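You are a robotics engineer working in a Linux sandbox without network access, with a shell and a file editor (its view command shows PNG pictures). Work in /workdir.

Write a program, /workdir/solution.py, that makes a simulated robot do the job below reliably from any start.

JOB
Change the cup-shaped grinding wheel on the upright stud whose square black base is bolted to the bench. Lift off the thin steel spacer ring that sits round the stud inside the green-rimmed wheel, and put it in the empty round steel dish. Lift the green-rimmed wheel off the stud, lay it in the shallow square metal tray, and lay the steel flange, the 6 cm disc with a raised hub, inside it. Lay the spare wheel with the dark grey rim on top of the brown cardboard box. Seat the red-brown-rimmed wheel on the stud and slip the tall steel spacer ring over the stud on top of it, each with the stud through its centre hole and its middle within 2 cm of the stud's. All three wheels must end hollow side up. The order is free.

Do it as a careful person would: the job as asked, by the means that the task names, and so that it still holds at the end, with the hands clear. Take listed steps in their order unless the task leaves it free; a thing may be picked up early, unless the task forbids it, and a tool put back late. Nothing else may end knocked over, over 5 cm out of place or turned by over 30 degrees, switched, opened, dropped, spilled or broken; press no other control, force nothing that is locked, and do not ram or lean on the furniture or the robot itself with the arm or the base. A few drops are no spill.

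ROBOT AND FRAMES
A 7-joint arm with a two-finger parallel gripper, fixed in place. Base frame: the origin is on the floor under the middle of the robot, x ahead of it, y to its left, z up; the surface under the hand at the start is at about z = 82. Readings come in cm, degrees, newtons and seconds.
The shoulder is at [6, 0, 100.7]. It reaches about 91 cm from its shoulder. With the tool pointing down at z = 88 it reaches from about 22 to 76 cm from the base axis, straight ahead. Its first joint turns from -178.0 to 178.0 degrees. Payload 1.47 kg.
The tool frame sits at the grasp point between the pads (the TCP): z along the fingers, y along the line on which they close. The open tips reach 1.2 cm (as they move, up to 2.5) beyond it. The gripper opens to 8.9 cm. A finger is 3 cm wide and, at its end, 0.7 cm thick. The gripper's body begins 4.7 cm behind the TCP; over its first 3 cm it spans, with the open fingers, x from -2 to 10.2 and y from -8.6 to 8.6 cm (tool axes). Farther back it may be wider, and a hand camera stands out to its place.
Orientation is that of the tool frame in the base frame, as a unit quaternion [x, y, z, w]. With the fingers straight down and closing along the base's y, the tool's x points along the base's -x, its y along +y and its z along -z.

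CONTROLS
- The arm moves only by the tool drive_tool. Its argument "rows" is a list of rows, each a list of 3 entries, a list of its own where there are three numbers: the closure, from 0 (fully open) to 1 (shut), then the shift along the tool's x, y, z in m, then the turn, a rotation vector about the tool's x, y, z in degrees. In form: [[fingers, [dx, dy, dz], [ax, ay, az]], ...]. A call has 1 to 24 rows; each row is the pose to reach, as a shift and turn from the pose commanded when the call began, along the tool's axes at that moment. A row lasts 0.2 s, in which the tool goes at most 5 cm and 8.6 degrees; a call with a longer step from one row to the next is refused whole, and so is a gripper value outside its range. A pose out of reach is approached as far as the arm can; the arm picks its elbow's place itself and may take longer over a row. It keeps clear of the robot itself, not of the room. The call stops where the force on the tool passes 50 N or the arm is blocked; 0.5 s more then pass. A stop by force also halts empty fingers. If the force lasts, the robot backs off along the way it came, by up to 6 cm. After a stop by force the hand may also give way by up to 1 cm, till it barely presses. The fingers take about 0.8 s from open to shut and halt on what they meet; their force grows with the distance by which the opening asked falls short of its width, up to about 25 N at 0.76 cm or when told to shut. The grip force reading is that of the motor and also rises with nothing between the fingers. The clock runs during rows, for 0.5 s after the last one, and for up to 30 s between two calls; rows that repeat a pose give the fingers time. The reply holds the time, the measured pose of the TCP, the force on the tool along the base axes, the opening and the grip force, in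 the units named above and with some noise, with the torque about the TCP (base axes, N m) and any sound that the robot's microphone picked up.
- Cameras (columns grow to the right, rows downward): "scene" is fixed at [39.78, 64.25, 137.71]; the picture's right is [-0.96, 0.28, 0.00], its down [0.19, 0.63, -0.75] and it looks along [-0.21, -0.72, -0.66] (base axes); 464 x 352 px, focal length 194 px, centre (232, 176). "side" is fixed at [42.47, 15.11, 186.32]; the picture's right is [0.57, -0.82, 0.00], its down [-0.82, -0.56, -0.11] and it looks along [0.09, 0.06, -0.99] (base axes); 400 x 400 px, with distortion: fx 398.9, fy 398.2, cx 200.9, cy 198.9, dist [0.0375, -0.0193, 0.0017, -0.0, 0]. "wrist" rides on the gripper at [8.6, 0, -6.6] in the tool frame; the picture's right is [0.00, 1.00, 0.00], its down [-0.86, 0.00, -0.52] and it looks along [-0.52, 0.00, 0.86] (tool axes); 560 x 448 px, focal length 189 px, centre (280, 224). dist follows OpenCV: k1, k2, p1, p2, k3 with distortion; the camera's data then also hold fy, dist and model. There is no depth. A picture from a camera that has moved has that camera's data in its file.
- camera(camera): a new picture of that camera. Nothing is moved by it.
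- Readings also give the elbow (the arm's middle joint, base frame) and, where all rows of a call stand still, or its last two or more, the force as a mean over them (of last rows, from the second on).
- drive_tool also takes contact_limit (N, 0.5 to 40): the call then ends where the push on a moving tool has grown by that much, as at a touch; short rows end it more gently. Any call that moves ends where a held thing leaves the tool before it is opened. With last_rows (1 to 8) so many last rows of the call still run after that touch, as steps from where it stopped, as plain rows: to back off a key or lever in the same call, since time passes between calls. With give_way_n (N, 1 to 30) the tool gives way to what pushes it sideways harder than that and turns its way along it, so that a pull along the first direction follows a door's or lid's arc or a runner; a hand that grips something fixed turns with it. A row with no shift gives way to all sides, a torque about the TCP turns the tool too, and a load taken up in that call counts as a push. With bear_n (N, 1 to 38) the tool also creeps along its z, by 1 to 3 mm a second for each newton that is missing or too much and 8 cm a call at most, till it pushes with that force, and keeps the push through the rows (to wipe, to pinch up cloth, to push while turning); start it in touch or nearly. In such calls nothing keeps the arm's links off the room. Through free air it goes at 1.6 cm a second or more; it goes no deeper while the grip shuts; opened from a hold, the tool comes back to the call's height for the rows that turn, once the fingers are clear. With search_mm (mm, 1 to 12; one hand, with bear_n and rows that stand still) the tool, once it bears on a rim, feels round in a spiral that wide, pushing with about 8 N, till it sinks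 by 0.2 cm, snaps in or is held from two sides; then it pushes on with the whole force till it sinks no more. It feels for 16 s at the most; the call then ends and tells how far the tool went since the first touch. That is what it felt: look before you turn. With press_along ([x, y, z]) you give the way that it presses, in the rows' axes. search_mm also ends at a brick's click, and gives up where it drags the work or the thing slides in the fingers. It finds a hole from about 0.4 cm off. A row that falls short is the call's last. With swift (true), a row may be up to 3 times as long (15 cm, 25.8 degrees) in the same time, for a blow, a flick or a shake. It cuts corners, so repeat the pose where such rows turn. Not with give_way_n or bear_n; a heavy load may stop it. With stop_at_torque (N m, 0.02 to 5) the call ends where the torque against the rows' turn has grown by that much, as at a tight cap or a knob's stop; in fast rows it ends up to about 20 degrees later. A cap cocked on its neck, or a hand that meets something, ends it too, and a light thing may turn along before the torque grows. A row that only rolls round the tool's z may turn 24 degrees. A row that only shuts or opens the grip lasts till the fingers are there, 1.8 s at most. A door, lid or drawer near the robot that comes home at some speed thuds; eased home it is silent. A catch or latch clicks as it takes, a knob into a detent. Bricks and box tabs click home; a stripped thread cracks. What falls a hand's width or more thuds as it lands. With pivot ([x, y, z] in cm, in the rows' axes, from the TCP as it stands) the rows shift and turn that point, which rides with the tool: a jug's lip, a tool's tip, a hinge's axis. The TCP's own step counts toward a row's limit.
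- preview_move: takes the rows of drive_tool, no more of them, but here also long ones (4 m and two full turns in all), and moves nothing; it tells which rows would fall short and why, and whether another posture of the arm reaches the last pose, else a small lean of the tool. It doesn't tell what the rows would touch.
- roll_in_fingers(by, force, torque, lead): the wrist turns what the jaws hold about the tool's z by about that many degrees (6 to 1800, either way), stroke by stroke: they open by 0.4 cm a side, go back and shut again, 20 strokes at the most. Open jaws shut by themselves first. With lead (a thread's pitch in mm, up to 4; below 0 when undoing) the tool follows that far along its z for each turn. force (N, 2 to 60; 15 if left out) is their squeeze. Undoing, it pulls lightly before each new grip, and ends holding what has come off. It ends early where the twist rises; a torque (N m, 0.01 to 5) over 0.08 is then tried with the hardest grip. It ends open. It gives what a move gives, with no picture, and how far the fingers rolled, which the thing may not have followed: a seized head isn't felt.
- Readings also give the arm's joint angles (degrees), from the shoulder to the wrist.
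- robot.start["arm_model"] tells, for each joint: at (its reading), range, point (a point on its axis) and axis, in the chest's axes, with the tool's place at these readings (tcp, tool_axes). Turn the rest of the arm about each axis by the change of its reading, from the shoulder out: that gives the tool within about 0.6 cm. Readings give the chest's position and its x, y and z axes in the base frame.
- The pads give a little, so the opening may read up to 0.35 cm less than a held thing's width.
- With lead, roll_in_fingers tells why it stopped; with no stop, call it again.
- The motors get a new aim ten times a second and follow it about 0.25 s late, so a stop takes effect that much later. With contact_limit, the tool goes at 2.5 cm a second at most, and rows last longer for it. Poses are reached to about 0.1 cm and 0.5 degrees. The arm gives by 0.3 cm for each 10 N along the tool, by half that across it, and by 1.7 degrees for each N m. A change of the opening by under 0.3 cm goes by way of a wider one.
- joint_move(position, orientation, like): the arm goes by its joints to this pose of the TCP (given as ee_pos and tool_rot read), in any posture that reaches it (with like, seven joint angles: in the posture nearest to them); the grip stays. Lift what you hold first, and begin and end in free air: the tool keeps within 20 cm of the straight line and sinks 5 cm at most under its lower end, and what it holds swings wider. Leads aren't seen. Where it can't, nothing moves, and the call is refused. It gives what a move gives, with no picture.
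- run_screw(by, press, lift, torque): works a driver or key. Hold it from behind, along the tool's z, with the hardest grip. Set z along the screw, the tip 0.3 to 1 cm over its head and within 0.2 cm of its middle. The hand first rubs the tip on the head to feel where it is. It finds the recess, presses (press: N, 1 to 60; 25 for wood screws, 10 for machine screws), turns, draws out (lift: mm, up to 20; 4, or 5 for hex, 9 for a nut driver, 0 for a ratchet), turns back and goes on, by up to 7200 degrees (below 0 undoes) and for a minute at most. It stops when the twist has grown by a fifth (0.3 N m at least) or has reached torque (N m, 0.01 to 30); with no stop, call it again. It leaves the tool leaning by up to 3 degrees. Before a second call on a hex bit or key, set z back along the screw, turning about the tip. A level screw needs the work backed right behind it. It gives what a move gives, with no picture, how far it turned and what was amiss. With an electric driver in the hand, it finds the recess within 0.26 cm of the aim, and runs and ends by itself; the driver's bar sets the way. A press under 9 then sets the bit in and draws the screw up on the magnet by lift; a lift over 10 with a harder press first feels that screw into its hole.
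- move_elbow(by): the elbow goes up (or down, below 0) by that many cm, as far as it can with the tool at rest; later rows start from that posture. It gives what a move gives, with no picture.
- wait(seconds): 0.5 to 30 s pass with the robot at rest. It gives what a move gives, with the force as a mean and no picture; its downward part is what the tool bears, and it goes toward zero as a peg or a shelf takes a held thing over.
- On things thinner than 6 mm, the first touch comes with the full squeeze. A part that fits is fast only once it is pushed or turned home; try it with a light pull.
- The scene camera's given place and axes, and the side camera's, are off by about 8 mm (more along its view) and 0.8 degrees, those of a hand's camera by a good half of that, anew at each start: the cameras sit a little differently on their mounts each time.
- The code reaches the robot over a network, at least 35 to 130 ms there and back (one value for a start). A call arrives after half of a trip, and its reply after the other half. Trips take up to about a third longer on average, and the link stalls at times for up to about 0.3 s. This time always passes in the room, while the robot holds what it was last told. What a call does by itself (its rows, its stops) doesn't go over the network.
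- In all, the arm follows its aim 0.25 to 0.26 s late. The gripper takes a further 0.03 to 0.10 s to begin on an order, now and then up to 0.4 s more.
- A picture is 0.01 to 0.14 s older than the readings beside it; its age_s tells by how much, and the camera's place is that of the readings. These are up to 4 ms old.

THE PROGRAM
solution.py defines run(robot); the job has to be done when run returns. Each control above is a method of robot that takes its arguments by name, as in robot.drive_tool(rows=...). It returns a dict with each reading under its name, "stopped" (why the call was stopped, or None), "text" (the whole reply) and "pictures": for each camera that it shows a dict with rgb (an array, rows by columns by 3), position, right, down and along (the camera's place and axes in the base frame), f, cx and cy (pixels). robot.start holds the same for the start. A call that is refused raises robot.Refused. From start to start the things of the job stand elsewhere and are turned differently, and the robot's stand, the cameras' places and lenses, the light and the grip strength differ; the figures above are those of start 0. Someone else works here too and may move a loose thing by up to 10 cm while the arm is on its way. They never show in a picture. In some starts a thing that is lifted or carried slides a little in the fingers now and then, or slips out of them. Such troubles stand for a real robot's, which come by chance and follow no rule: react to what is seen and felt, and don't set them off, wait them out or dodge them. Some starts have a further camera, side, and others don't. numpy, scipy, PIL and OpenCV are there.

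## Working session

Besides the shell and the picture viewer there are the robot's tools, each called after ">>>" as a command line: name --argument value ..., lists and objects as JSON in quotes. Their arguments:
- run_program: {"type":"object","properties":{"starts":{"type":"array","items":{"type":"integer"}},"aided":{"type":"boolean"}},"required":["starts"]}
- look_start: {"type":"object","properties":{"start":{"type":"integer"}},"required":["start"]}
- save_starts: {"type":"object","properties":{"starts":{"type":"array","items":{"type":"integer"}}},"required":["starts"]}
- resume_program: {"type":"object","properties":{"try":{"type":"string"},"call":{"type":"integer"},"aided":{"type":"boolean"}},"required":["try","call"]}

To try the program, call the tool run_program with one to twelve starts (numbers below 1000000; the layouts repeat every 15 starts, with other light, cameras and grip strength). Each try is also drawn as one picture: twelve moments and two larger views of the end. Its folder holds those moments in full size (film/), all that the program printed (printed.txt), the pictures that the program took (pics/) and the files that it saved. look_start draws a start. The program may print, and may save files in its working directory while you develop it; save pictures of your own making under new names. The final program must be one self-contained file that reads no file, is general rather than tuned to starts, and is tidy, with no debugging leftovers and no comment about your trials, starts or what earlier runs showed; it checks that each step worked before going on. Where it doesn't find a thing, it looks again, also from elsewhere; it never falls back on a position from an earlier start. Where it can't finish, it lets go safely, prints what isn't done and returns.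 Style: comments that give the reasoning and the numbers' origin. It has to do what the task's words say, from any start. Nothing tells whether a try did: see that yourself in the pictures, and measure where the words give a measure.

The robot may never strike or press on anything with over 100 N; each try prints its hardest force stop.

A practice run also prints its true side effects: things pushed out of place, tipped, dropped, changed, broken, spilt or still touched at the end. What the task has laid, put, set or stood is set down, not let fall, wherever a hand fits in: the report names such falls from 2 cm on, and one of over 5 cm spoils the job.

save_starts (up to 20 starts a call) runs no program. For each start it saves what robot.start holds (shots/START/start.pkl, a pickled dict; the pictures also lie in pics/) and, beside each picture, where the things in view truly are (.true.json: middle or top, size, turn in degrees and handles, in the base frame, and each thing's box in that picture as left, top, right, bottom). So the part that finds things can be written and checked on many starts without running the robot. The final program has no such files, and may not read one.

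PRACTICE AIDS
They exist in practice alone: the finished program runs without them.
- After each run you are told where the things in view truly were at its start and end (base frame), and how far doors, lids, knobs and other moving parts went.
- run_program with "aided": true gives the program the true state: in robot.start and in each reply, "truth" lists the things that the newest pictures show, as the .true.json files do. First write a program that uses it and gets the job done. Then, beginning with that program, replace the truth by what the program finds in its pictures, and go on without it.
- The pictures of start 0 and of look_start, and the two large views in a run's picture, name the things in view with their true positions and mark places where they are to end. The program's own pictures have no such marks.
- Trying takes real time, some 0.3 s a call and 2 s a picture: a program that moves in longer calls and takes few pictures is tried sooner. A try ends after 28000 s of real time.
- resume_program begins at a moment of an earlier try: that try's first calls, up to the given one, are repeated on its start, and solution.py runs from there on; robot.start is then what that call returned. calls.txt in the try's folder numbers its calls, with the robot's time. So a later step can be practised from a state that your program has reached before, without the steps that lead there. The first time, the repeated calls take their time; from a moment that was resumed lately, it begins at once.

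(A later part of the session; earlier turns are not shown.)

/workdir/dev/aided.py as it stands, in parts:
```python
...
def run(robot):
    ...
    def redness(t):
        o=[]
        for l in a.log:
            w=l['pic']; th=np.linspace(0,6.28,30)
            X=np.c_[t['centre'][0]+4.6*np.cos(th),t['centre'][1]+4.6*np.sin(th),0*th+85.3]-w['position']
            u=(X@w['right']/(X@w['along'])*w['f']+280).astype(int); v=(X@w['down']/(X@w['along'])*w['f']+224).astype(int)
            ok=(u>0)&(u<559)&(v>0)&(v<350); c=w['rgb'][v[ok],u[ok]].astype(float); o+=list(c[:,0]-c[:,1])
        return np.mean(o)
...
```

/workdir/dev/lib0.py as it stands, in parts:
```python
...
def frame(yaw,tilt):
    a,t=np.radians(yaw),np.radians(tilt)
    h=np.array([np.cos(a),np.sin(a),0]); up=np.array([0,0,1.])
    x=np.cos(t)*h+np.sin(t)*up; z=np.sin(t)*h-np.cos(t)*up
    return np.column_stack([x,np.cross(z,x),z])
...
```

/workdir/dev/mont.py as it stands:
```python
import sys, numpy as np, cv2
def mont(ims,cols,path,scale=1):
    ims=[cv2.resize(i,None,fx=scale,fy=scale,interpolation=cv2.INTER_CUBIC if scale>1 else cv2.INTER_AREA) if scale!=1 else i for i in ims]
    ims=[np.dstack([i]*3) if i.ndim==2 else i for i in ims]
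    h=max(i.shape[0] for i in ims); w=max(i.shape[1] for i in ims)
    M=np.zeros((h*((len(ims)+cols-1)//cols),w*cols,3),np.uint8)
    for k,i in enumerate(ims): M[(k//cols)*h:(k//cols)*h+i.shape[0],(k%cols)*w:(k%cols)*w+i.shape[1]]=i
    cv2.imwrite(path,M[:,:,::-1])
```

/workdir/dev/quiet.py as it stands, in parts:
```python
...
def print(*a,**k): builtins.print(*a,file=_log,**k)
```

View /workdir/v/a.png

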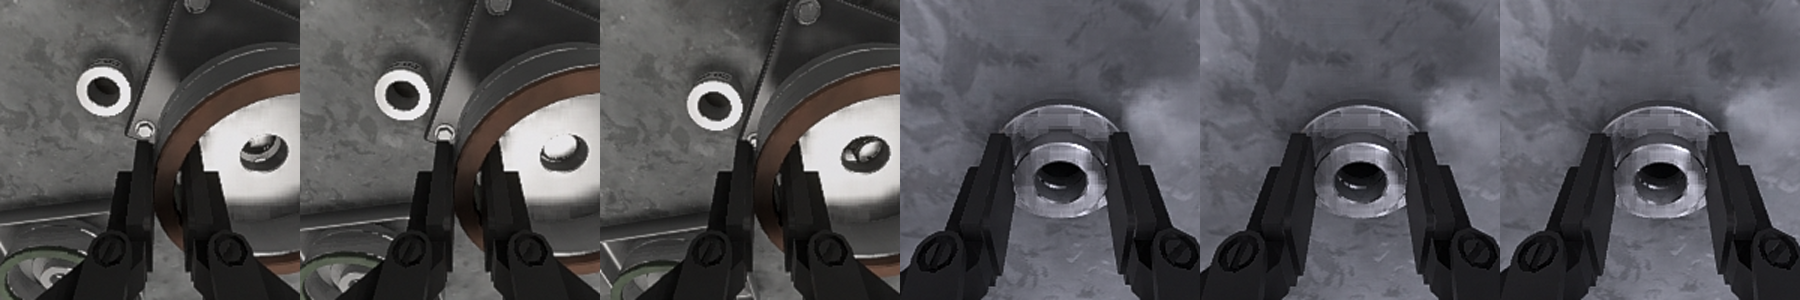

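```bash
mkdir -p /workdir/src; cd /workdir; cat > src/00_head.py <<'E'
"""Change the cup wheel on the stud and put the other parts away.

Only the hand camera is used.  The program surveys the bench, calibrates the
camera on the bench's own texture, and finds the parts by their circles and
squares.  Each part is then looked at closely, gripped, measured in the
fingers, set down by touch, and checked in a new picture.

Units are cm, degrees and newtons, in the base frame unless said otherwise.
A "pose" is a pair (position, 3x3 axes).  A part's own origin is the middle of
its underside, its z axis points up.
"""
import itertools
from collections import namedtuple

import cv2
import numpy as np
from scipy.optimize import least_squares
from scipy.spatial.transform import Rotation

UP = np.array([0.0, 0.0, 1.0])
BENCH_GUESS = 82.0      # from the robot's description; the survey measures it
E
cat > src/10_shapes.py <<'E'


# ---------------------------------------------------------------- the parts

# Sizes were measured in calibrated close-ups.  A round part is described by
# its sharp circular edges, a square one by its level square edges, each as
# (radius or half side, height over the underside, weight in the match).
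Shape = namedtuple("Shape", "edges radius height square")
WHEEL = Shape([(5.04, 3.3, 1), (4.22, 3.28, 1), (1.09, 0.85, 0.7)], 5.05, 3.3, False)
FLANGE = Shape([(3.0, 0.62, 1), (1.95, 1.6, 0.6), (1.08, 1.6, 1)], 3.0, 1.6, False)
TALL_RING = Shape([(1.8, 2.0, 1), (1.08, 2.0, 1)], 1.8, 2.0, False)
THIN_RING = Shape([(1.8, 0.8, 1), (1.08, 0.8, 1)], 1.8, 0.8, False)
DISH = Shape([(5.48, 4.2, 1), (4.55, 1.4, 1)], 5.5, 4.2, False)
TRAY = Shape([(6.45, 1.8, 1), (5.9, 0.4, 0.7)], 6.5, 1.8, True)
BOX = Shape([(5.75, 4.5, 1)], 5.75, 4.5, True)
STUD = Shape([(0.9, 6.8, 1), (2.6, 4.0, 1)], 5.2, 6.8, False)

SEAT = 4.0              # the collar of the stud, over the bench
WHEEL_FLOOR = 0.9       # inside floors, over each thing's underside
DISH_FLOOR = 1.4
TRAY_FLOOR = 0.35


def turn(vector):
    """Rotation matrix for a rotation vector in degrees."""
    return Rotation.from_rotvec(vector, degrees=True).as_matrix()


def outline(shape, count=72):
    """Points on a shape's edges, the edges' directions there, and weights."""
    angle = (np.arange(count) + 0.5) * 2 * np.pi / count
    flat = np.c_[np.cos(angle), np.sin(angle), 0 * angle]
    along = np.cross(UP, flat)
    if shape.square:
        # The tray's corners are rounded, so only 85 % of each side is used.
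        normal = np.round(flat / np.abs(flat).max(1, keepdims=True) * 0.5001)
        along = np.cross(UP, normal)
        flat = normal + 0.85 * along * np.arcsin(np.sum(flat * along, 1, keepdims=True)) / (np.pi / 4)
    points = np.vstack([r * flat + h * UP for r, h, _ in shape.edges])
    weights = np.repeat([w for _, _, w in shape.edges], count)
    return points, np.tile(along, (len(shape.edges), 1)), weights / weights.sum()
E
cat > src/20_hand.py <<'E'


# ----------------------------------------------------------------- the hand

FULL_OPENING = 8.88


def tip_reach(opening):
    """How far the fingertips stand beyond the TCP.

    The fingers swing on 5.5 cm links; this fits touches of the bench at five
    openings (1.25 cm when open, 2.5 cm when nearly shut) within 0.05 cm.
    """
    return np.sqrt(5.5 ** 2 - (opening / 2 - 0.89) ** 2) - 2.97


def hand_blocks(opening):
    """Fingers, links and palm as blocks of eight corners, in the tool frame."""
    tip, half = tip_reach(opening), opening / 2
    blocks = []
    for side in (-1, 1):
        # Each block: half width along x, then (y from, y to, z) at both ends.
        for width, *ends in (
                (1.5, (half, half + 0.7, tip), (half, half + 0.75, tip - 2.0)),
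                (1.6, (half, half + 1.25, tip - 2.0), (half, half + 1.4, tip - 4.2)),
                (1.7, (half + 0.3, half + 1.9, tip - 4.0), (half + 0.3, half + 3.5, tip - 6.2)),
                (2.0, (half + 0.3, half + 3.6, tip - 6.2), (1.0, 4.6, -9.5)),
                (3.75, (0, 3.2, -6.9), (0, 5.2, -10.0))):
            blocks.append([(x, side * y, z) for *ys, z in ends for y in ys for x in (-width, width)])
    return np.array(blocks)
E
cat > src/30_view.py <<'E'


# --------------------------------------------------------------- the camera

class Mount:
    """How the hand camera truly sits, and the true height of the bench.

    The given camera place is off by several millimetres, the stud's fit
    allows one.  The bench is flat and mottled, so a speck seen in two
    pictures must give the same point on it; that fixes the seven unknowns.
    """

    def __init__(self):
        self.shift, self.twist, self.bench = np.zeros(3), np.zeros(3), BENCH_GUESS
        self.specks, self.pairs = [], []

    def add(self, view):
        """Match the picture's specks with those of the earlier pictures."""
        grey = cv2.cvtColor(view.rgb, cv2.COLOR_RGB2GRAY)
        keys, marks = cv2.SIFT_create(1500, contrastThreshold=0.006).detectAndCompute(grey, view.clear())
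        if len(keys) < 20:
            return
        # OpenCV's SIFT reports its points a quarter of a pixel too far on.
        rays = np.c_[(np.array([k.pt for k in keys]) - 0.25 - view.centre) / view.f, np.ones(len(keys))]
        for other, other_rays, other_marks in self.specks:
            found = [(a.queryIdx, a.trainIdx) for a, b in cv2.BFMatcher().knnMatch(marks, other_marks, k=2)
                     if a.distance < 0.8 * b.distance]
            if len(found) >= 8:
                mine, theirs = np.array(found).T
                self.pairs.append(((view, rays[mine]), (other, other_rays[theirs])))
        self.specks.append((view, rays, marks))

    def gaps(self, x):
        """For each matched speck, how far its two bench points differ, in pixels."""
        twist, gaps = turn(x[3:6]), []
        for pair in self.pairs:
            spots, depths = [], []
            for view, rays in pair:
                eye = view.given_place + view.given_axes @ x[:3]
                way = rays @ (view.given_axes @ twist).T
                depth = (x[6] - eye[2]) / np.minimum(way[:, 2], -0.05)
                spots.append(eye[:2] + depth[:, None] * way[:, :2])
                depths.append(depth / view.f)
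            gaps.append((spots[0] - spots[1]) / np.hypot(*depths)[:, None])
        return np.vstack(gaps)

    def solve(self):
        """Fit the mount; returns the number of specks that agree within a pixel."""
        if not self.pairs:
            return 0
        x = np.r_[self.shift, self.twist, self.bench]
        x[6] = max(x[6] + np.arange(-10, 10.1, 0.5),
                   key=lambda z: np.sum(np.hypot(*self.gaps(np.r_[x[:6], z]).T) < 3))
        for gate in (10, 4, 1.5):
            near = np.hypot(*self.gaps(x).T) < gate
            # The weak pull toward zero is the stated error: 0.5 cm, 0.5 degrees.
            x = least_squares(lambda x: np.r_[self.gaps(x)[near].ravel(), 0.5 * x[:6]], x,
                              loss="soft_l1", f_scale=gate / 5).x
        self.shift, self.twist, self.bench = x[:3], x[3:6], x[6]
        return int(np.sum(np.hypot(*self.gaps(x).T) < 1))


def sample(image, pixels):
    """The image's values at an array of (column, row) places; 0 outside it."""
    flat = pixels.reshape(-1, pixels.shape[-2], 2).astype(np.float32)
    return cv2.remap(image, flat, None, cv2.INTER_LINEAR).reshape(pixels.shape[:-1] + image.shape[2:])


def edge_field(image, faint):
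    """Edge strength (0 to 1) and direction of a colour image, as a doubled angle.

    Steel turns from dark to glaring with the angle of view, so the sign of an
    edge says nothing and its strength little: it saturates beyond `faint`.
    """
    gx, gy = (cv2.Sobel(image, cv2.CV_32F, *order, scale=1 / 8) for order in ((1, 0), (0, 1)))
    xx, yy, xy = (np.einsum("ijk,ijk->ij", a, b) for a, b in ((gx, gx), (gy, gy), (gx, gy)))
    strength = np.sqrt(xx + yy)
    return np.dstack([xx - yy, 2 * xy]) / (strength * (strength + faint) + 1e-9)[..., None]


class View:
    """A picture of the hand camera, with the tool's pose and opening at that time."""

    def __init__(self, picture, mount, tool, opening):
        self.mount, self.tool, self.opening = mount, tool, opening
        self.f, self.rgb = picture["f"], np.asarray(picture["rgb"], np.uint8)
        self.centre = np.array([picture["cx"], picture["cy"]]) - 0.5     # pixel 0 spans 0 to 1
        self.lens = np.array([[self.f, 0, self.centre[0]], [0, self.f, self.centre[1]], [0, 0, 1]])
        if picture.get("dist") is not None:
            real = self.lens.copy()
            real[1, 1] = picture.get("fy", self.f)
            self.rgb = cv2.undistort(self.rgb, real, np.array(picture["dist"], float), None, self.lens)
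        self.given_place = np.array(picture["position"], float)
        self.given_axes = Rotation.from_matrix(
            np.column_stack([picture[k] for k in ("right", "down", "along")])).as_matrix()
        # Logarithms take out the light; brightness and two colour differences
        # follow, the latter doubled since the rims differ from the bench in hue.
        red, green, blue = np.moveaxis(np.log(self.rgb.astype(np.float32) + 12), 2, 0)
        self.tones = np.dstack([(red + green + blue) / 3, 2 * (red - green), green - blue])

    @property
    def eye(self):
        return self.given_place + self.given_axes @ self.mount.shift

    @property
    def axes(self):
        return self.given_axes @ turn(self.mount.twist)

    def project(self, points):
        local = (points - self.eye) @ self.axes
        return local[..., :2] / np.maximum(local[..., 2:], 0.5) * self.f + self.centre

    def clear(self, margin=3):
        """Mask of the pixels that the hand doesn't hide."""
        mask = np.ones(self.rgb.shape[:2], np.uint8)
        for block in hand_blocks(self.opening):
            corners = self.project(self.tool[0] + block @ self.tool[1].T)
            cv2.fillConvexPoly(mask, cv2.convexHull(np.round(corners).astype(np.int32)), 0)
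        return cv2.erode(mask, np.ones((2 * margin + 1,) * 2, np.uint8), borderValue=0)


class Grid:
    """A rectangle of the bench, in cells; rows run along y, columns along x."""

    def __init__(self, low, high, step):
        self.low, self.step = np.array(low, float), step
        self.size = tuple(int(n) + 1 for n in (np.array(high) - self.low) / step)

    def place(self, row, column):
        return self.low + self.step * np.stack([column, row], -1)

    def cell(self, points):
        return (np.asarray(points)[..., :2] - self.low) / self.step

    def places(self):
        return self.place(*np.indices(self.size[::-1]))

    def to_picture(self, view, z):
        """Homography from the cells, lifted to height z, to a view's pixels."""
        plane = np.column_stack([[self.step, 0, 0], [0, self.step, 0], np.r_[self.low, z] - view.eye])
        return view.lens @ view.axes.T @ plane

    def warp(self, image, homography):
        return cv2.warpPerspective(image, homography, self.size, flags=cv2.INTER_LINEAR | cv2.WARP_INVERSE_MAP)

    def facing(self, view, z, steepest=58):
        """1 where the view looks down at a cell well enough to use it."""
        way = np.dstack([self.places() - view.eye[:2], np.full(self.size[::-1], z - view.eye[2])])
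        steep = -way[..., 2] > np.cos(np.radians(steepest)) * np.linalg.norm(way, axis=2)
        return (steep & (way @ view.axes[:, 2] > 1)).astype(np.float32)
E
cat > dev/data.py <<'E'
import pickle, glob, sys, os, time, re
sys.path.insert(0,'/workdir/dev')
from mont import mont
def load_src(upto='99'):
    g={}
    src=''.join(open(f).read() for f in sorted(glob.glob('/workdir/src/*.py')) if os.path.basename(f)[:2]<=upto)
    open('/tmp/_src.py','w').write(src)
    exec(compile(src,'/tmp/_src.py','exec'),g); return g
globals().update(load_src())
np.set_printoptions(precision=2,suppress=True,linewidth=170)
RUNS={int(f.split('start')[1].split('/')[0]):f for f in sorted(glob.glob('/workdir/runs/00[567]_start*/log.pkl'))}
def load(s,cal=True):
    L=pickle.load(open(RUNS[s],'rb')); m=Mount()
    for l in L: l['v']=View(l['pic'],m,(np.array(l['ee']),Rotation.from_quat(l['q']).as_matrix()),l['w'])
    f=f'/tmp/cal{s}.pkl'
    if cal and os.path.exists(f): m.shift,m.twist,m.bench=pickle.load(open(f,'rb'))
    return L,m
def truth0(L):
    T={}
    for l in L[:6]:
        for t in l['truth']:
            if 'centre' in t: T[(t['name'],tuple(t['centre']))]=t
    return list(T.values())
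E
cat > dev/t_cal.py <<'E'
from data import *
out=[]
for s in sorted(RUNS):
    L,m=load(s,False); t=time.time()
    for l in L[:6]: m.add(l['v'])
    n=m.solve(); a=(n,m.shift,m.twist,round(m.bench,2),round(time.time()-t,1))
    for l in [l for l in L if l['tag'][0] in('dest','hover')][:4]: m.add(l['v'])
    n=m.solve(); print(s,*a,'|',n,m.shift,m.twist,round(m.bench,2),round(time.time()-t,1))
    pickle.dump((m.shift,m.twist,m.bench),open(f'/tmp/cal{s}.pkl','wb'))
    if s in(0,1,3):
        for l in (L[0],L[8]):
            im=l['v'].rgb.copy(); im=(255*(im/255.)**.6).astype(np.uint8); k=l['v'].clear(0); im[cv2.morphologyEx(k,cv2.MORPH_GRADIENT,np.ones((2,2)))>0]=(255,0,0); out.append(im[220:])
mont(out,2,'/workdir/v/a.png',1.4)
E
cd dev; python3 t_cal.py
```

```text
0 1307 [ 0.12  0.33 -0.11] [ 0.01  0.   -0.3 ] 81.96 2.7 | 2211 [ 0.11  0.32 -0.13] [ 0.    0.01 -0.3 ] 82.0 5.6
1 1152 [ 0.25 -0.36  0.1 ] [ 0.01 -0.16 -0.15] 82.17 2.5 | 1964 [ 0.28 -0.38  0.21] [ 0.03 -0.16 -0.13] 82.05 5.3
2 915 [ 0.31  0.15 -0.19] [-0.05  0.24 -0.1 ] 82.11 2.5 | 1884 [ 0.33  0.16 -0.16] [-0.04  0.22 -0.1 ] 82.07 5.9
3 950 [ 0.24  0.37 -0.21] [ 0.25 -0.29 -0.56] 82.1 2.5 | 2007 [ 0.28  0.35 -0.14] [ 0.24 -0.32 -0.55] 82.01 5.4
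4 800 [0.2  0.22 0.66] [0.01 0.07 0.62] 81.98 2.0 | 1713 [0.2  0.2  0.65] [0.02 0.09 0.62] 82.0 4.9
5 971 [-0.34 -0.04 -1.15] [-0.4   0.26 -0.12] 82.06 2.2 | 2233 [-0.33 -0.08 -1.1 ] [-0.44  0.26 -0.08] 81.98 4.8
6 805 [-0.17 -0.09 -0.4 ] [-0.5  -0.42  0.15] 82.09 2.6 | 1617 [-0.15 -0.1  -0.36] [-0.5  -0.43  0.16] 82.04 5.5
7 954 [-0.16 -0.41 -0.06] [-0.02  0.06  0.21] 81.88 2.4 | 1940 [-0.17 -0.39 -0.11] [-0.03  0.07  0.21] 81.95 5.2
8 973 [0.22 0.06 0.28] [ 0.58 -0.28  0.17] 82.4 2.3 | 1919 [0.28 0.04 0.43] [ 0.59 -0.31  0.18] 82.23 5.2
9 980 [-0.38 -0.45 -1.04] [-0.36  0.03 -0.29] 81.98 2.2 | 1862 [-0.37 -0.46 -1.07] [-0.38  0.02 -0.29] 82.02 5.1
10 1085 [ 0.02 -0.45 -0.2 ] [-0.16 -0.12  0.21] 82.02 2.0 | 2001 [-0.   -0.45 -0.17] [-0.17 -0.1   0.21] 81.97 4.8
11 979 [-0.24 -0.25 -1.06] [-0.24  0.55 -0.21] 82.11 2.2 | 2256 [-0.22 -0.24 -1.02] [-0.23  0.54 -0.21] 82.07 5.3
12 781 [ 0.1   0.05 -0.06] [ 0.19 -0.25 -0.22] 82.21 2.3 | 1464 [0.11 0.03 0.04] [ 0.2  -0.23 -0.17] 82.08 4.7
13 719 [ 0.01  0.14 -0.35] [-0.05 -0.44  0.04] 82.24 2.2 | 1593 [ 0.06  0.13 -0.33] [-0.06 -0.47  0.04] 82.19 4.9
14 728 [-0.34  0.31 -0.2 ] [ 0.11 -0.04  0.42] 82.15 2.1 | 1747 [-0.33  0.32 -0.15] [ 0.12 -0.03  0.43] 82.09 4.5
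```

View /workdir/v/a.png

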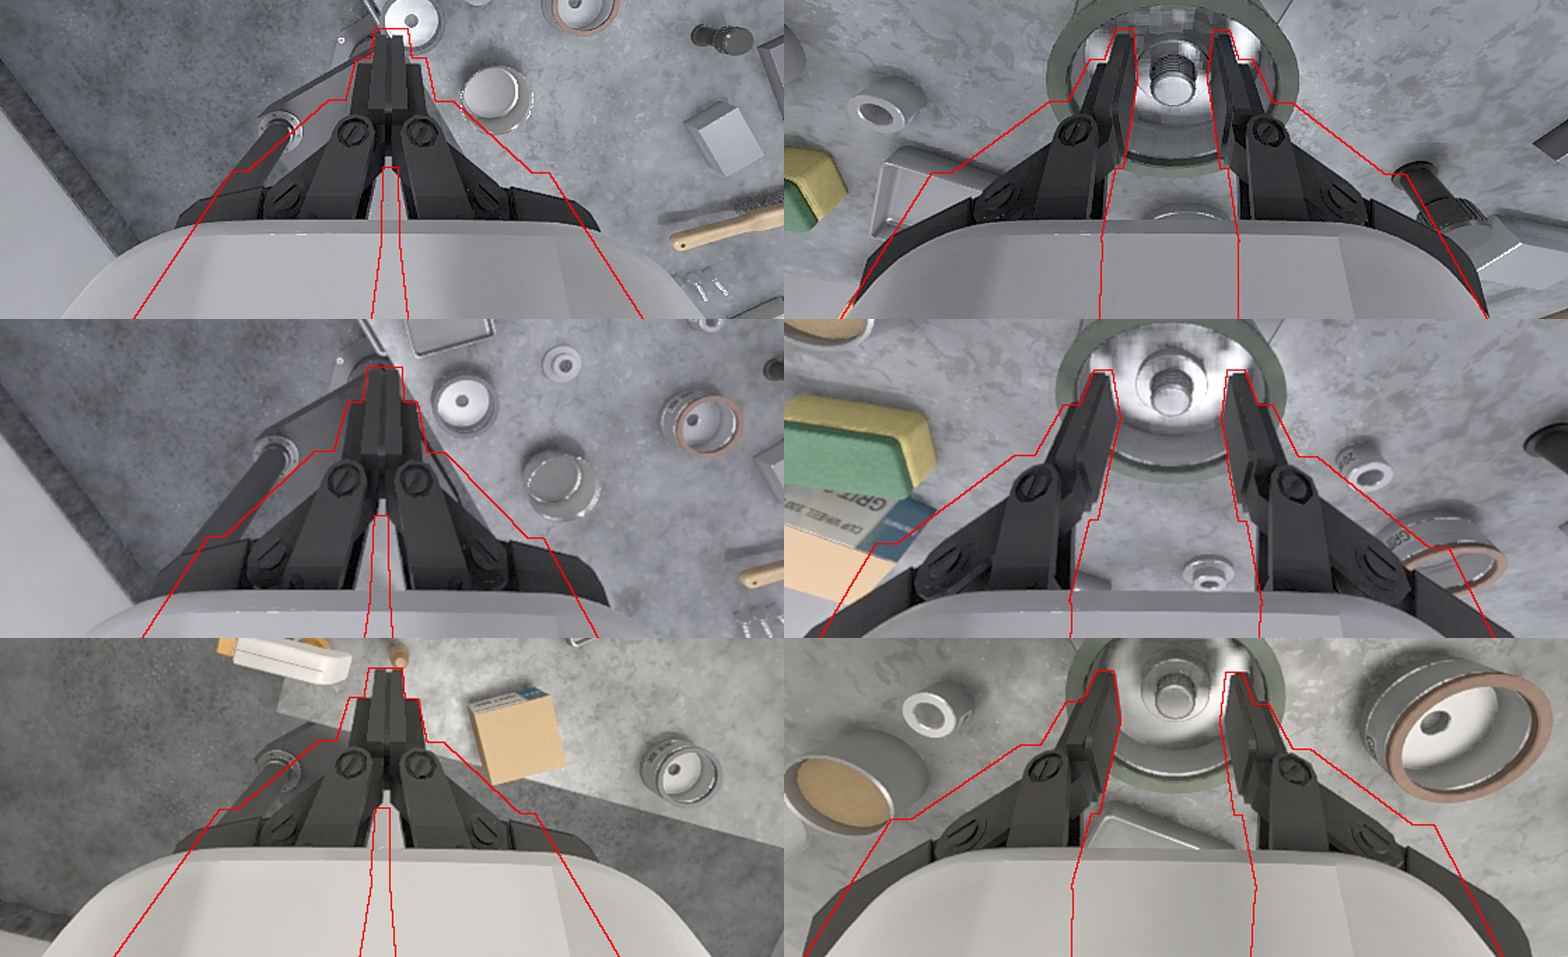

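```bash
cd /workdir; ls -la . src dev; for f in src/*.py; do echo "=== $f"; cat $f; done
```

```text
.:
total 56
drwxr-xr-x  9 agent agent 4096 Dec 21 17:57 .
drwxr-xr-x 22 root  root  4096 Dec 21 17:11 ..
-rw-r--r--  1 agent agent  535 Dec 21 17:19 c.py
drwxr-xr-x  2 agent agent 4096 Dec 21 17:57 dev
drwxr-xr-x  2 agent agent 4096 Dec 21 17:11 pics
drwxr-xr-x 20 agent agent 4096 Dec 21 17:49 runs
drwxr-xr-x 17 agent agent 4096 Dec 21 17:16 shots
-rw-r--r--  1 agent agent 9776 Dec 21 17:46 solution.py
drwxr-xr-x  2 agent agent 4096 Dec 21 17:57 src
drwxr-xr-x  3 agent agent 4096 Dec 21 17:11 start0
-rw-r--r--  1 agent agent  802 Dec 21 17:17 summ.py
drwxr-xr-x  2 agent agent 4096 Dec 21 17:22 v

dev:
total 56
drwxr-xr-x 2 agent agent 4096 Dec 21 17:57 .
drwxr-xr-x 9 agent agent 4096 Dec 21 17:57 ..
-rw-r--r-- 1 agent agent 7382 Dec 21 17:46 aided.py
-rw-r--r-- 1 agent agent  658 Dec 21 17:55 blk.py
-rw-r--r-- 1 agent agent  496 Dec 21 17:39 brief.py
-rw-r--r-- 1 agent agent 2260 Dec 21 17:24 cal.py
-rw-r--r-- 1 agent agent 1012 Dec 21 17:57 data.py
-rw-r--r-- 1 agent agent 1070 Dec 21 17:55 ev.py
-rw-r--r-- 1 agent agent 2236 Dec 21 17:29 geo.py
-rw-r--r-- 1 agent agent 2289 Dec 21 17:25 lib0.py
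-rw-r--r-- 1 agent agent  531 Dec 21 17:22 mont.py
-rw-r--r-- 1 agent agent  105 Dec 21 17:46 quiet.py
-rw-r--r-- 1 agent agent  715 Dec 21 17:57 t_cal.py

src:
total 28
drwxr-xr-x 2 agent agent 4096 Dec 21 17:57 .
drwxr-xr-x 9 agent agent 4096 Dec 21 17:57 ..
-rw-r--r-- 1 agent agent  827 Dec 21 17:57 00_head.py
-rw-r--r-- 1 agent agent 2012 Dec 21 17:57 10_shapes.py
-rw-r--r-- 1 agent agent 1239 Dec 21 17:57 20_hand.py
-rw-r--r-- 1 agent agent 7247 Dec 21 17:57 30_view.py
=== src/00_head.py
"""Change the cup wheel on the stud and put the other parts away.

Only the hand camera is used.  The program surveys the bench, calibrates the
camera on the bench's own texture, and finds the parts by their circles and
squares.  Each part is then looked at closely, gripped, measured in the
fingers, set down by touch, and checked in a new picture.

Units are cm, degrees and newtons, in the base frame unless said otherwise.
A "pose" is a pair (position, 3x3 axes).  A part's own origin is the middle of
its underside, its z axis points up.
"""
import itertools
from collections import namedtuple

import cv2
import numpy as np
from scipy.optimize import least_squares
from scipy.spatial.transform import Rotation

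UP = np.array([0.0, 0.0, 1.0])
BENCH_GUESS = 82.0      # from the robot's description; the survey measures it
=== src/10_shapes.py


# ---------------------------------------------------------------- the parts

# Sizes were measured in calibrated close-ups.  A round part is described by
# its sharp circular edges, a square one by its level square edges, each as
# (radius or half side, height over the underside, weight in the match).
Shape = namedtuple("Shape", "edges radius height square")
WHEEL = Shape([(5.04, 3.3, 1), (4.22, 3.28, 1), (1.09, 0.85, 0.7)], 5.05, 3.3, False)
FLANGE = Shape([(3.0, 0.62, 1), (1.95, 1.6, 0.6), (1.08, 1.6, 1)], 3.0, 1.6, False)
TALL_RING = Shape([(1.8, 2.0, 1), (1.08, 2.0, 1)], 1.8, 2.0, False)
THIN_RING = Shape([(1.8, 0.8, 1), (1.08, 0.8, 1)], 1.8, 0.8, False)
DISH = Shape([(5.48, 4.2, 1), (4.55, 1.4, 1)], 5.5, 4.2, False)
TRAY = Shape([(6.45, 1.8, 1), (5.9, 0.4, 0.7)], 6.5, 1.8, True)
BOX = Shape([(5.75, 4.5, 1)], 5.75, 4.5, True)
STUD = Shape([(0.9, 6.8, 1), (2.6, 4.0, 1)], 5.2, 6.8, False)

SEAT = 4.0              # the collar of the stud, over the bench
WHEEL_FLOOR = 0.9       # inside floors, over each thing's underside
DISH_FLOOR = 1.4
TRAY_FLOOR = 0.35


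def turn(vector):
    """Rotation matrix for a rotation vector in degrees."""
    return Rotation.from_rotvec(vector, degrees=True).as_matrix()


def outline(shape, count=72):
    """Points on a shape's edges, the edges' directions there, and weights."""
    angle = (np.arange(count) + 0.5) * 2 * np.pi / count
    flat = np.c_[np.cos(angle), np.sin(angle), 0 * angle]
    along = np.cross(UP, flat)
    if shape.square:
        # The tray's corners are rounded, so only 85 % of each side is used.
        normal = np.round(flat / np.abs(flat).max(1, keepdims=True) * 0.5001)
        along = np.cross(UP, normal)
        flat = normal + 0.85 * along * np.arcsin(np.sum(flat * along, 1, keepdims=True)) / (np.pi / 4)
    points = np.vstack([r * flat + h * UP for r, h, _ in shape.edges])
    weights = np.repeat([w for _, _, w in shape.edges], count)
    return points, np.tile(along, (len(shape.edges), 1)), weights / weights.sum()
=== src/20_hand.py


# ----------------------------------------------------------------- the hand

FULL_OPENING = 8.88


def tip_reach(opening):
    """How far the fingertips stand beyond the TCP.

    The fingers swing on 5.5 cm links; this fits touches of the bench at five
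    openings (1.25 cm when open, 2.5 cm when nearly shut) within 0.05 cm.
    """
    return np.sqrt(5.5 ** 2 - (opening / 2 - 0.89) ** 2) - 2.97


def hand_blocks(opening):
    """Fingers, links and palm as blocks of eight corners, in the tool frame."""
    tip, half = tip_reach(opening), opening / 2
    blocks = []
    for side in (-1, 1):
        # Each block: half width along x, then (y from, y to, z) at both ends.
        for width, *ends in (
                (1.5, (half, half + 0.7, tip), (half, half + 0.75, tip - 2.0)),
                (1.6, (half, half + 1.25, tip - 2.0), (half, half + 1.4, tip - 4.2)),
                (1.7, (half + 0.3, half + 1.9, tip - 4.0), (half + 0.3, half + 3.5, tip - 6.2)),
                (2.0, (half + 0.3, half + 3.6, tip - 6.2), (1.0, 4.6, -9.5)),
                (3.75, (0, 3.2, -6.9), (0, 5.2, -10.0))):
            blocks.append([(x, side * y, z) for *ys, z in ends for y in ys for x in (-width, width)])
    return np.array(blocks)
=== src/30_view.py


# --------------------------------------------------------------- the camera

class Mount:
    """How the hand camera truly sits, and the true height of the bench.

    The given camera place is off by several millimetres, the stud's fit
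    allows one.  The bench is flat and mottled, so a speck seen in two
    pictures must give the same point on it; that fixes the seven unknowns.
    """

    def __init__(self):
        self.shift, self.twist, self.bench = np.zeros(3), np.zeros(3), BENCH_GUESS
        self.specks, self.pairs = [], []

    def add(self, view):
        """Match the picture's specks with those of the earlier pictures."""
        grey = cv2.cvtColor(view.rgb, cv2.COLOR_RGB2GRAY)
        keys, marks = cv2.SIFT_create(1500, contrastThreshold=0.006).detectAndCompute(grey, view.clear())
        if len(keys) < 20:
            return
        # OpenCV's SIFT reports its points a quarter of a pixel too far on.
        rays = np.c_[(np.array([k.pt for k in keys]) - 0.25 - view.centre) / view.f, np.ones(len(keys))]
        for other, other_rays, other_marks in self.specks:
            found = [(a.queryIdx, a.trainIdx) for a, b in cv2.BFMatcher().knnMatch(marks, other_marks, k=2)
                     if a.distance < 0.8 * b.distance]
            if len(found) >= 8:
                mine, theirs = np.array(found).T
                self.pairs.append(((view, rays[mine]), (other, other_rays[theirs])))
        self.specks.append((view, rays, marks))

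    def gaps(self, x):
        """For each matched speck, how far its two bench points differ, in pixels."""
        twist, gaps = turn(x[3:6]), []
        for pair in self.pairs:
            spots, depths = [], []
            for view, rays in pair:
                eye = view.given_place + view.given_axes @ x[:3]
                way = rays @ (view.given_axes @ twist).T
                depth = (x[6] - eye[2]) / np.minimum(way[:, 2], -0.05)
                spots.append(eye[:2] + depth[:, None] * way[:, :2])
                depths.append(depth / view.f)
            gaps.append((spots[0] - spots[1]) / np.hypot(*depths)[:, None])
        return np.vstack(gaps)

    def solve(self):
        """Fit the mount; returns the number of specks that agree within a pixel."""
        if not self.pairs:
            return 0
        x = np.r_[self.shift, self.twist, self.bench]
        x[6] = max(x[6] + np.arange(-10, 10.1, 0.5),
                   key=lambda z: np.sum(np.hypot(*self.gaps(np.r_[x[:6], z]).T) < 3))
        for gate in (10, 4, 1.5):
            near = np.hypot(*self.gaps(x).T) < gate
            # The weak pull toward zero is the stated error: 0.5 cm, 0.5 degrees.
            x = least_squares(lambda x: np.r_[self.gaps(x)[near].ravel(), 0.5 * x[:6]], x,
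                              loss="soft_l1", f_scale=gate / 5).x
        self.shift, self.twist, self.bench = x[:3], x[3:6], x[6]
        return int(np.sum(np.hypot(*self.gaps(x).T) < 1))


def sample(image, pixels):
    """The image's values at an array of (column, row) places; 0 outside it."""
    flat = pixels.reshape(-1, pixels.shape[-2], 2).astype(np.float32)
    return cv2.remap(image, flat, None, cv2.INTER_LINEAR).reshape(pixels.shape[:-1] + image.shape[2:])


def edge_field(image, faint):
    """Edge strength (0 to 1) and direction of a colour image, as a doubled angle.

    Steel turns from dark to glaring with the angle of view, so the sign of an
    edge says nothing and its strength little: it saturates beyond `faint`.
    """
    gx, gy = (cv2.Sobel(image, cv2.CV_32F, *order, scale=1 / 8) for order in ((1, 0), (0, 1)))
    xx, yy, xy = (np.einsum("ijk,ijk->ij", a, b) for a, b in ((gx, gx), (gy, gy), (gx, gy)))
    strength = np.sqrt(xx + yy)
    return np.dstack([xx - yy, 2 * xy]) / (strength * (strength + faint) + 1e-9)[..., None]


class View:
    """A picture of the hand camera, with the tool's pose and opening at that time."""

    def __init__(self, picture, mount, tool, opening):
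        self.mount, self.tool, self.opening = mount, tool, opening
        self.f, self.rgb = picture["f"], np.asarray(picture["rgb"], np.uint8)
        self.centre = np.array([picture["cx"], picture["cy"]]) - 0.5     # pixel 0 spans 0 to 1
        self.lens = np.array([[self.f, 0, self.centre[0]], [0, self.f, self.centre[1]], [0, 0, 1]])
        if picture.get("dist") is not None:
            real = self.lens.copy()
            real[1, 1] = picture.get("fy", self.f)
            self.rgb = cv2.undistort(self.rgb, real, np.array(picture["dist"], float), None, self.lens)
        self.given_place = np.array(picture["position"], float)
        self.given_axes = Rotation.from_matrix(
            np.column_stack([picture[k] for k in ("right", "down", "along")])).as_matrix()
        # Logarithms take out the light; brightness and two colour differences
        # follow, the latter doubled since the rims differ from the bench in hue.
        red, green, blue = np.moveaxis(np.log(self.rgb.astype(np.float32) + 12), 2, 0)
        self.tones = np.dstack([(red + green + blue) / 3, 2 * (red - green), green - blue])

    @property
    def eye(self):
        return self.given_place + self.given_axes @ self.mount.shift

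    @property
    def axes(self):
        return self.given_axes @ turn(self.mount.twist)

    def project(self, points):
        local = (points - self.eye) @ self.axes
        return local[..., :2] / np.maximum(local[..., 2:], 0.5) * self.f + self.centre

    def clear(self, margin=3):
        """Mask of the pixels that the hand doesn't hide."""
        mask = np.ones(self.rgb.shape[:2], np.uint8)
        for block in hand_blocks(self.opening):
            corners = self.project(self.tool[0] + block @ self.tool[1].T)
            cv2.fillConvexPoly(mask, cv2.convexHull(np.round(corners).astype(np.int32)), 0)
        return cv2.erode(mask, np.ones((2 * margin + 1,) * 2, np.uint8), borderValue=0)


class Grid:
    """A rectangle of the bench, in cells; rows run along y, columns along x."""

    def __init__(self, low, high, step):
        self.low, self.step = np.array(low, float), step
        self.size = tuple(int(n) + 1 for n in (np.array(high) - self.low) / step)

    def place(self, row, column):
        return self.low + self.step * np.stack([column, row], -1)

    def cell(self, points):
        return (np.asarray(points)[..., :2] - self.low) / self.step

    def places(self):
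        return self.place(*np.indices(self.size[::-1]))

    def to_picture(self, view, z):
        """Homography from the cells, lifted to height z, to a view's pixels."""
        plane = np.column_stack([[self.step, 0, 0], [0, self.step, 0], np.r_[self.low, z] - view.eye])
        return view.lens @ view.axes.T @ plane

    def warp(self, image, homography):
        return cv2.warpPerspective(image, homography, self.size, flags=cv2.INTER_LINEAR | cv2.WARP_INVERSE_MAP)

    def facing(self, view, z, steepest=58):
        """1 where the view looks down at a cell well enough to use it."""
        way = np.dstack([self.places() - view.eye[:2], np.full(self.size[::-1], z - view.eye[2])])
        steep = -way[..., 2] > np.cos(np.radians(steepest)) * np.linalg.norm(way, axis=2)
        return (steep & (way @ view.axes[:, 2] > 1)).astype(np.float32)
```

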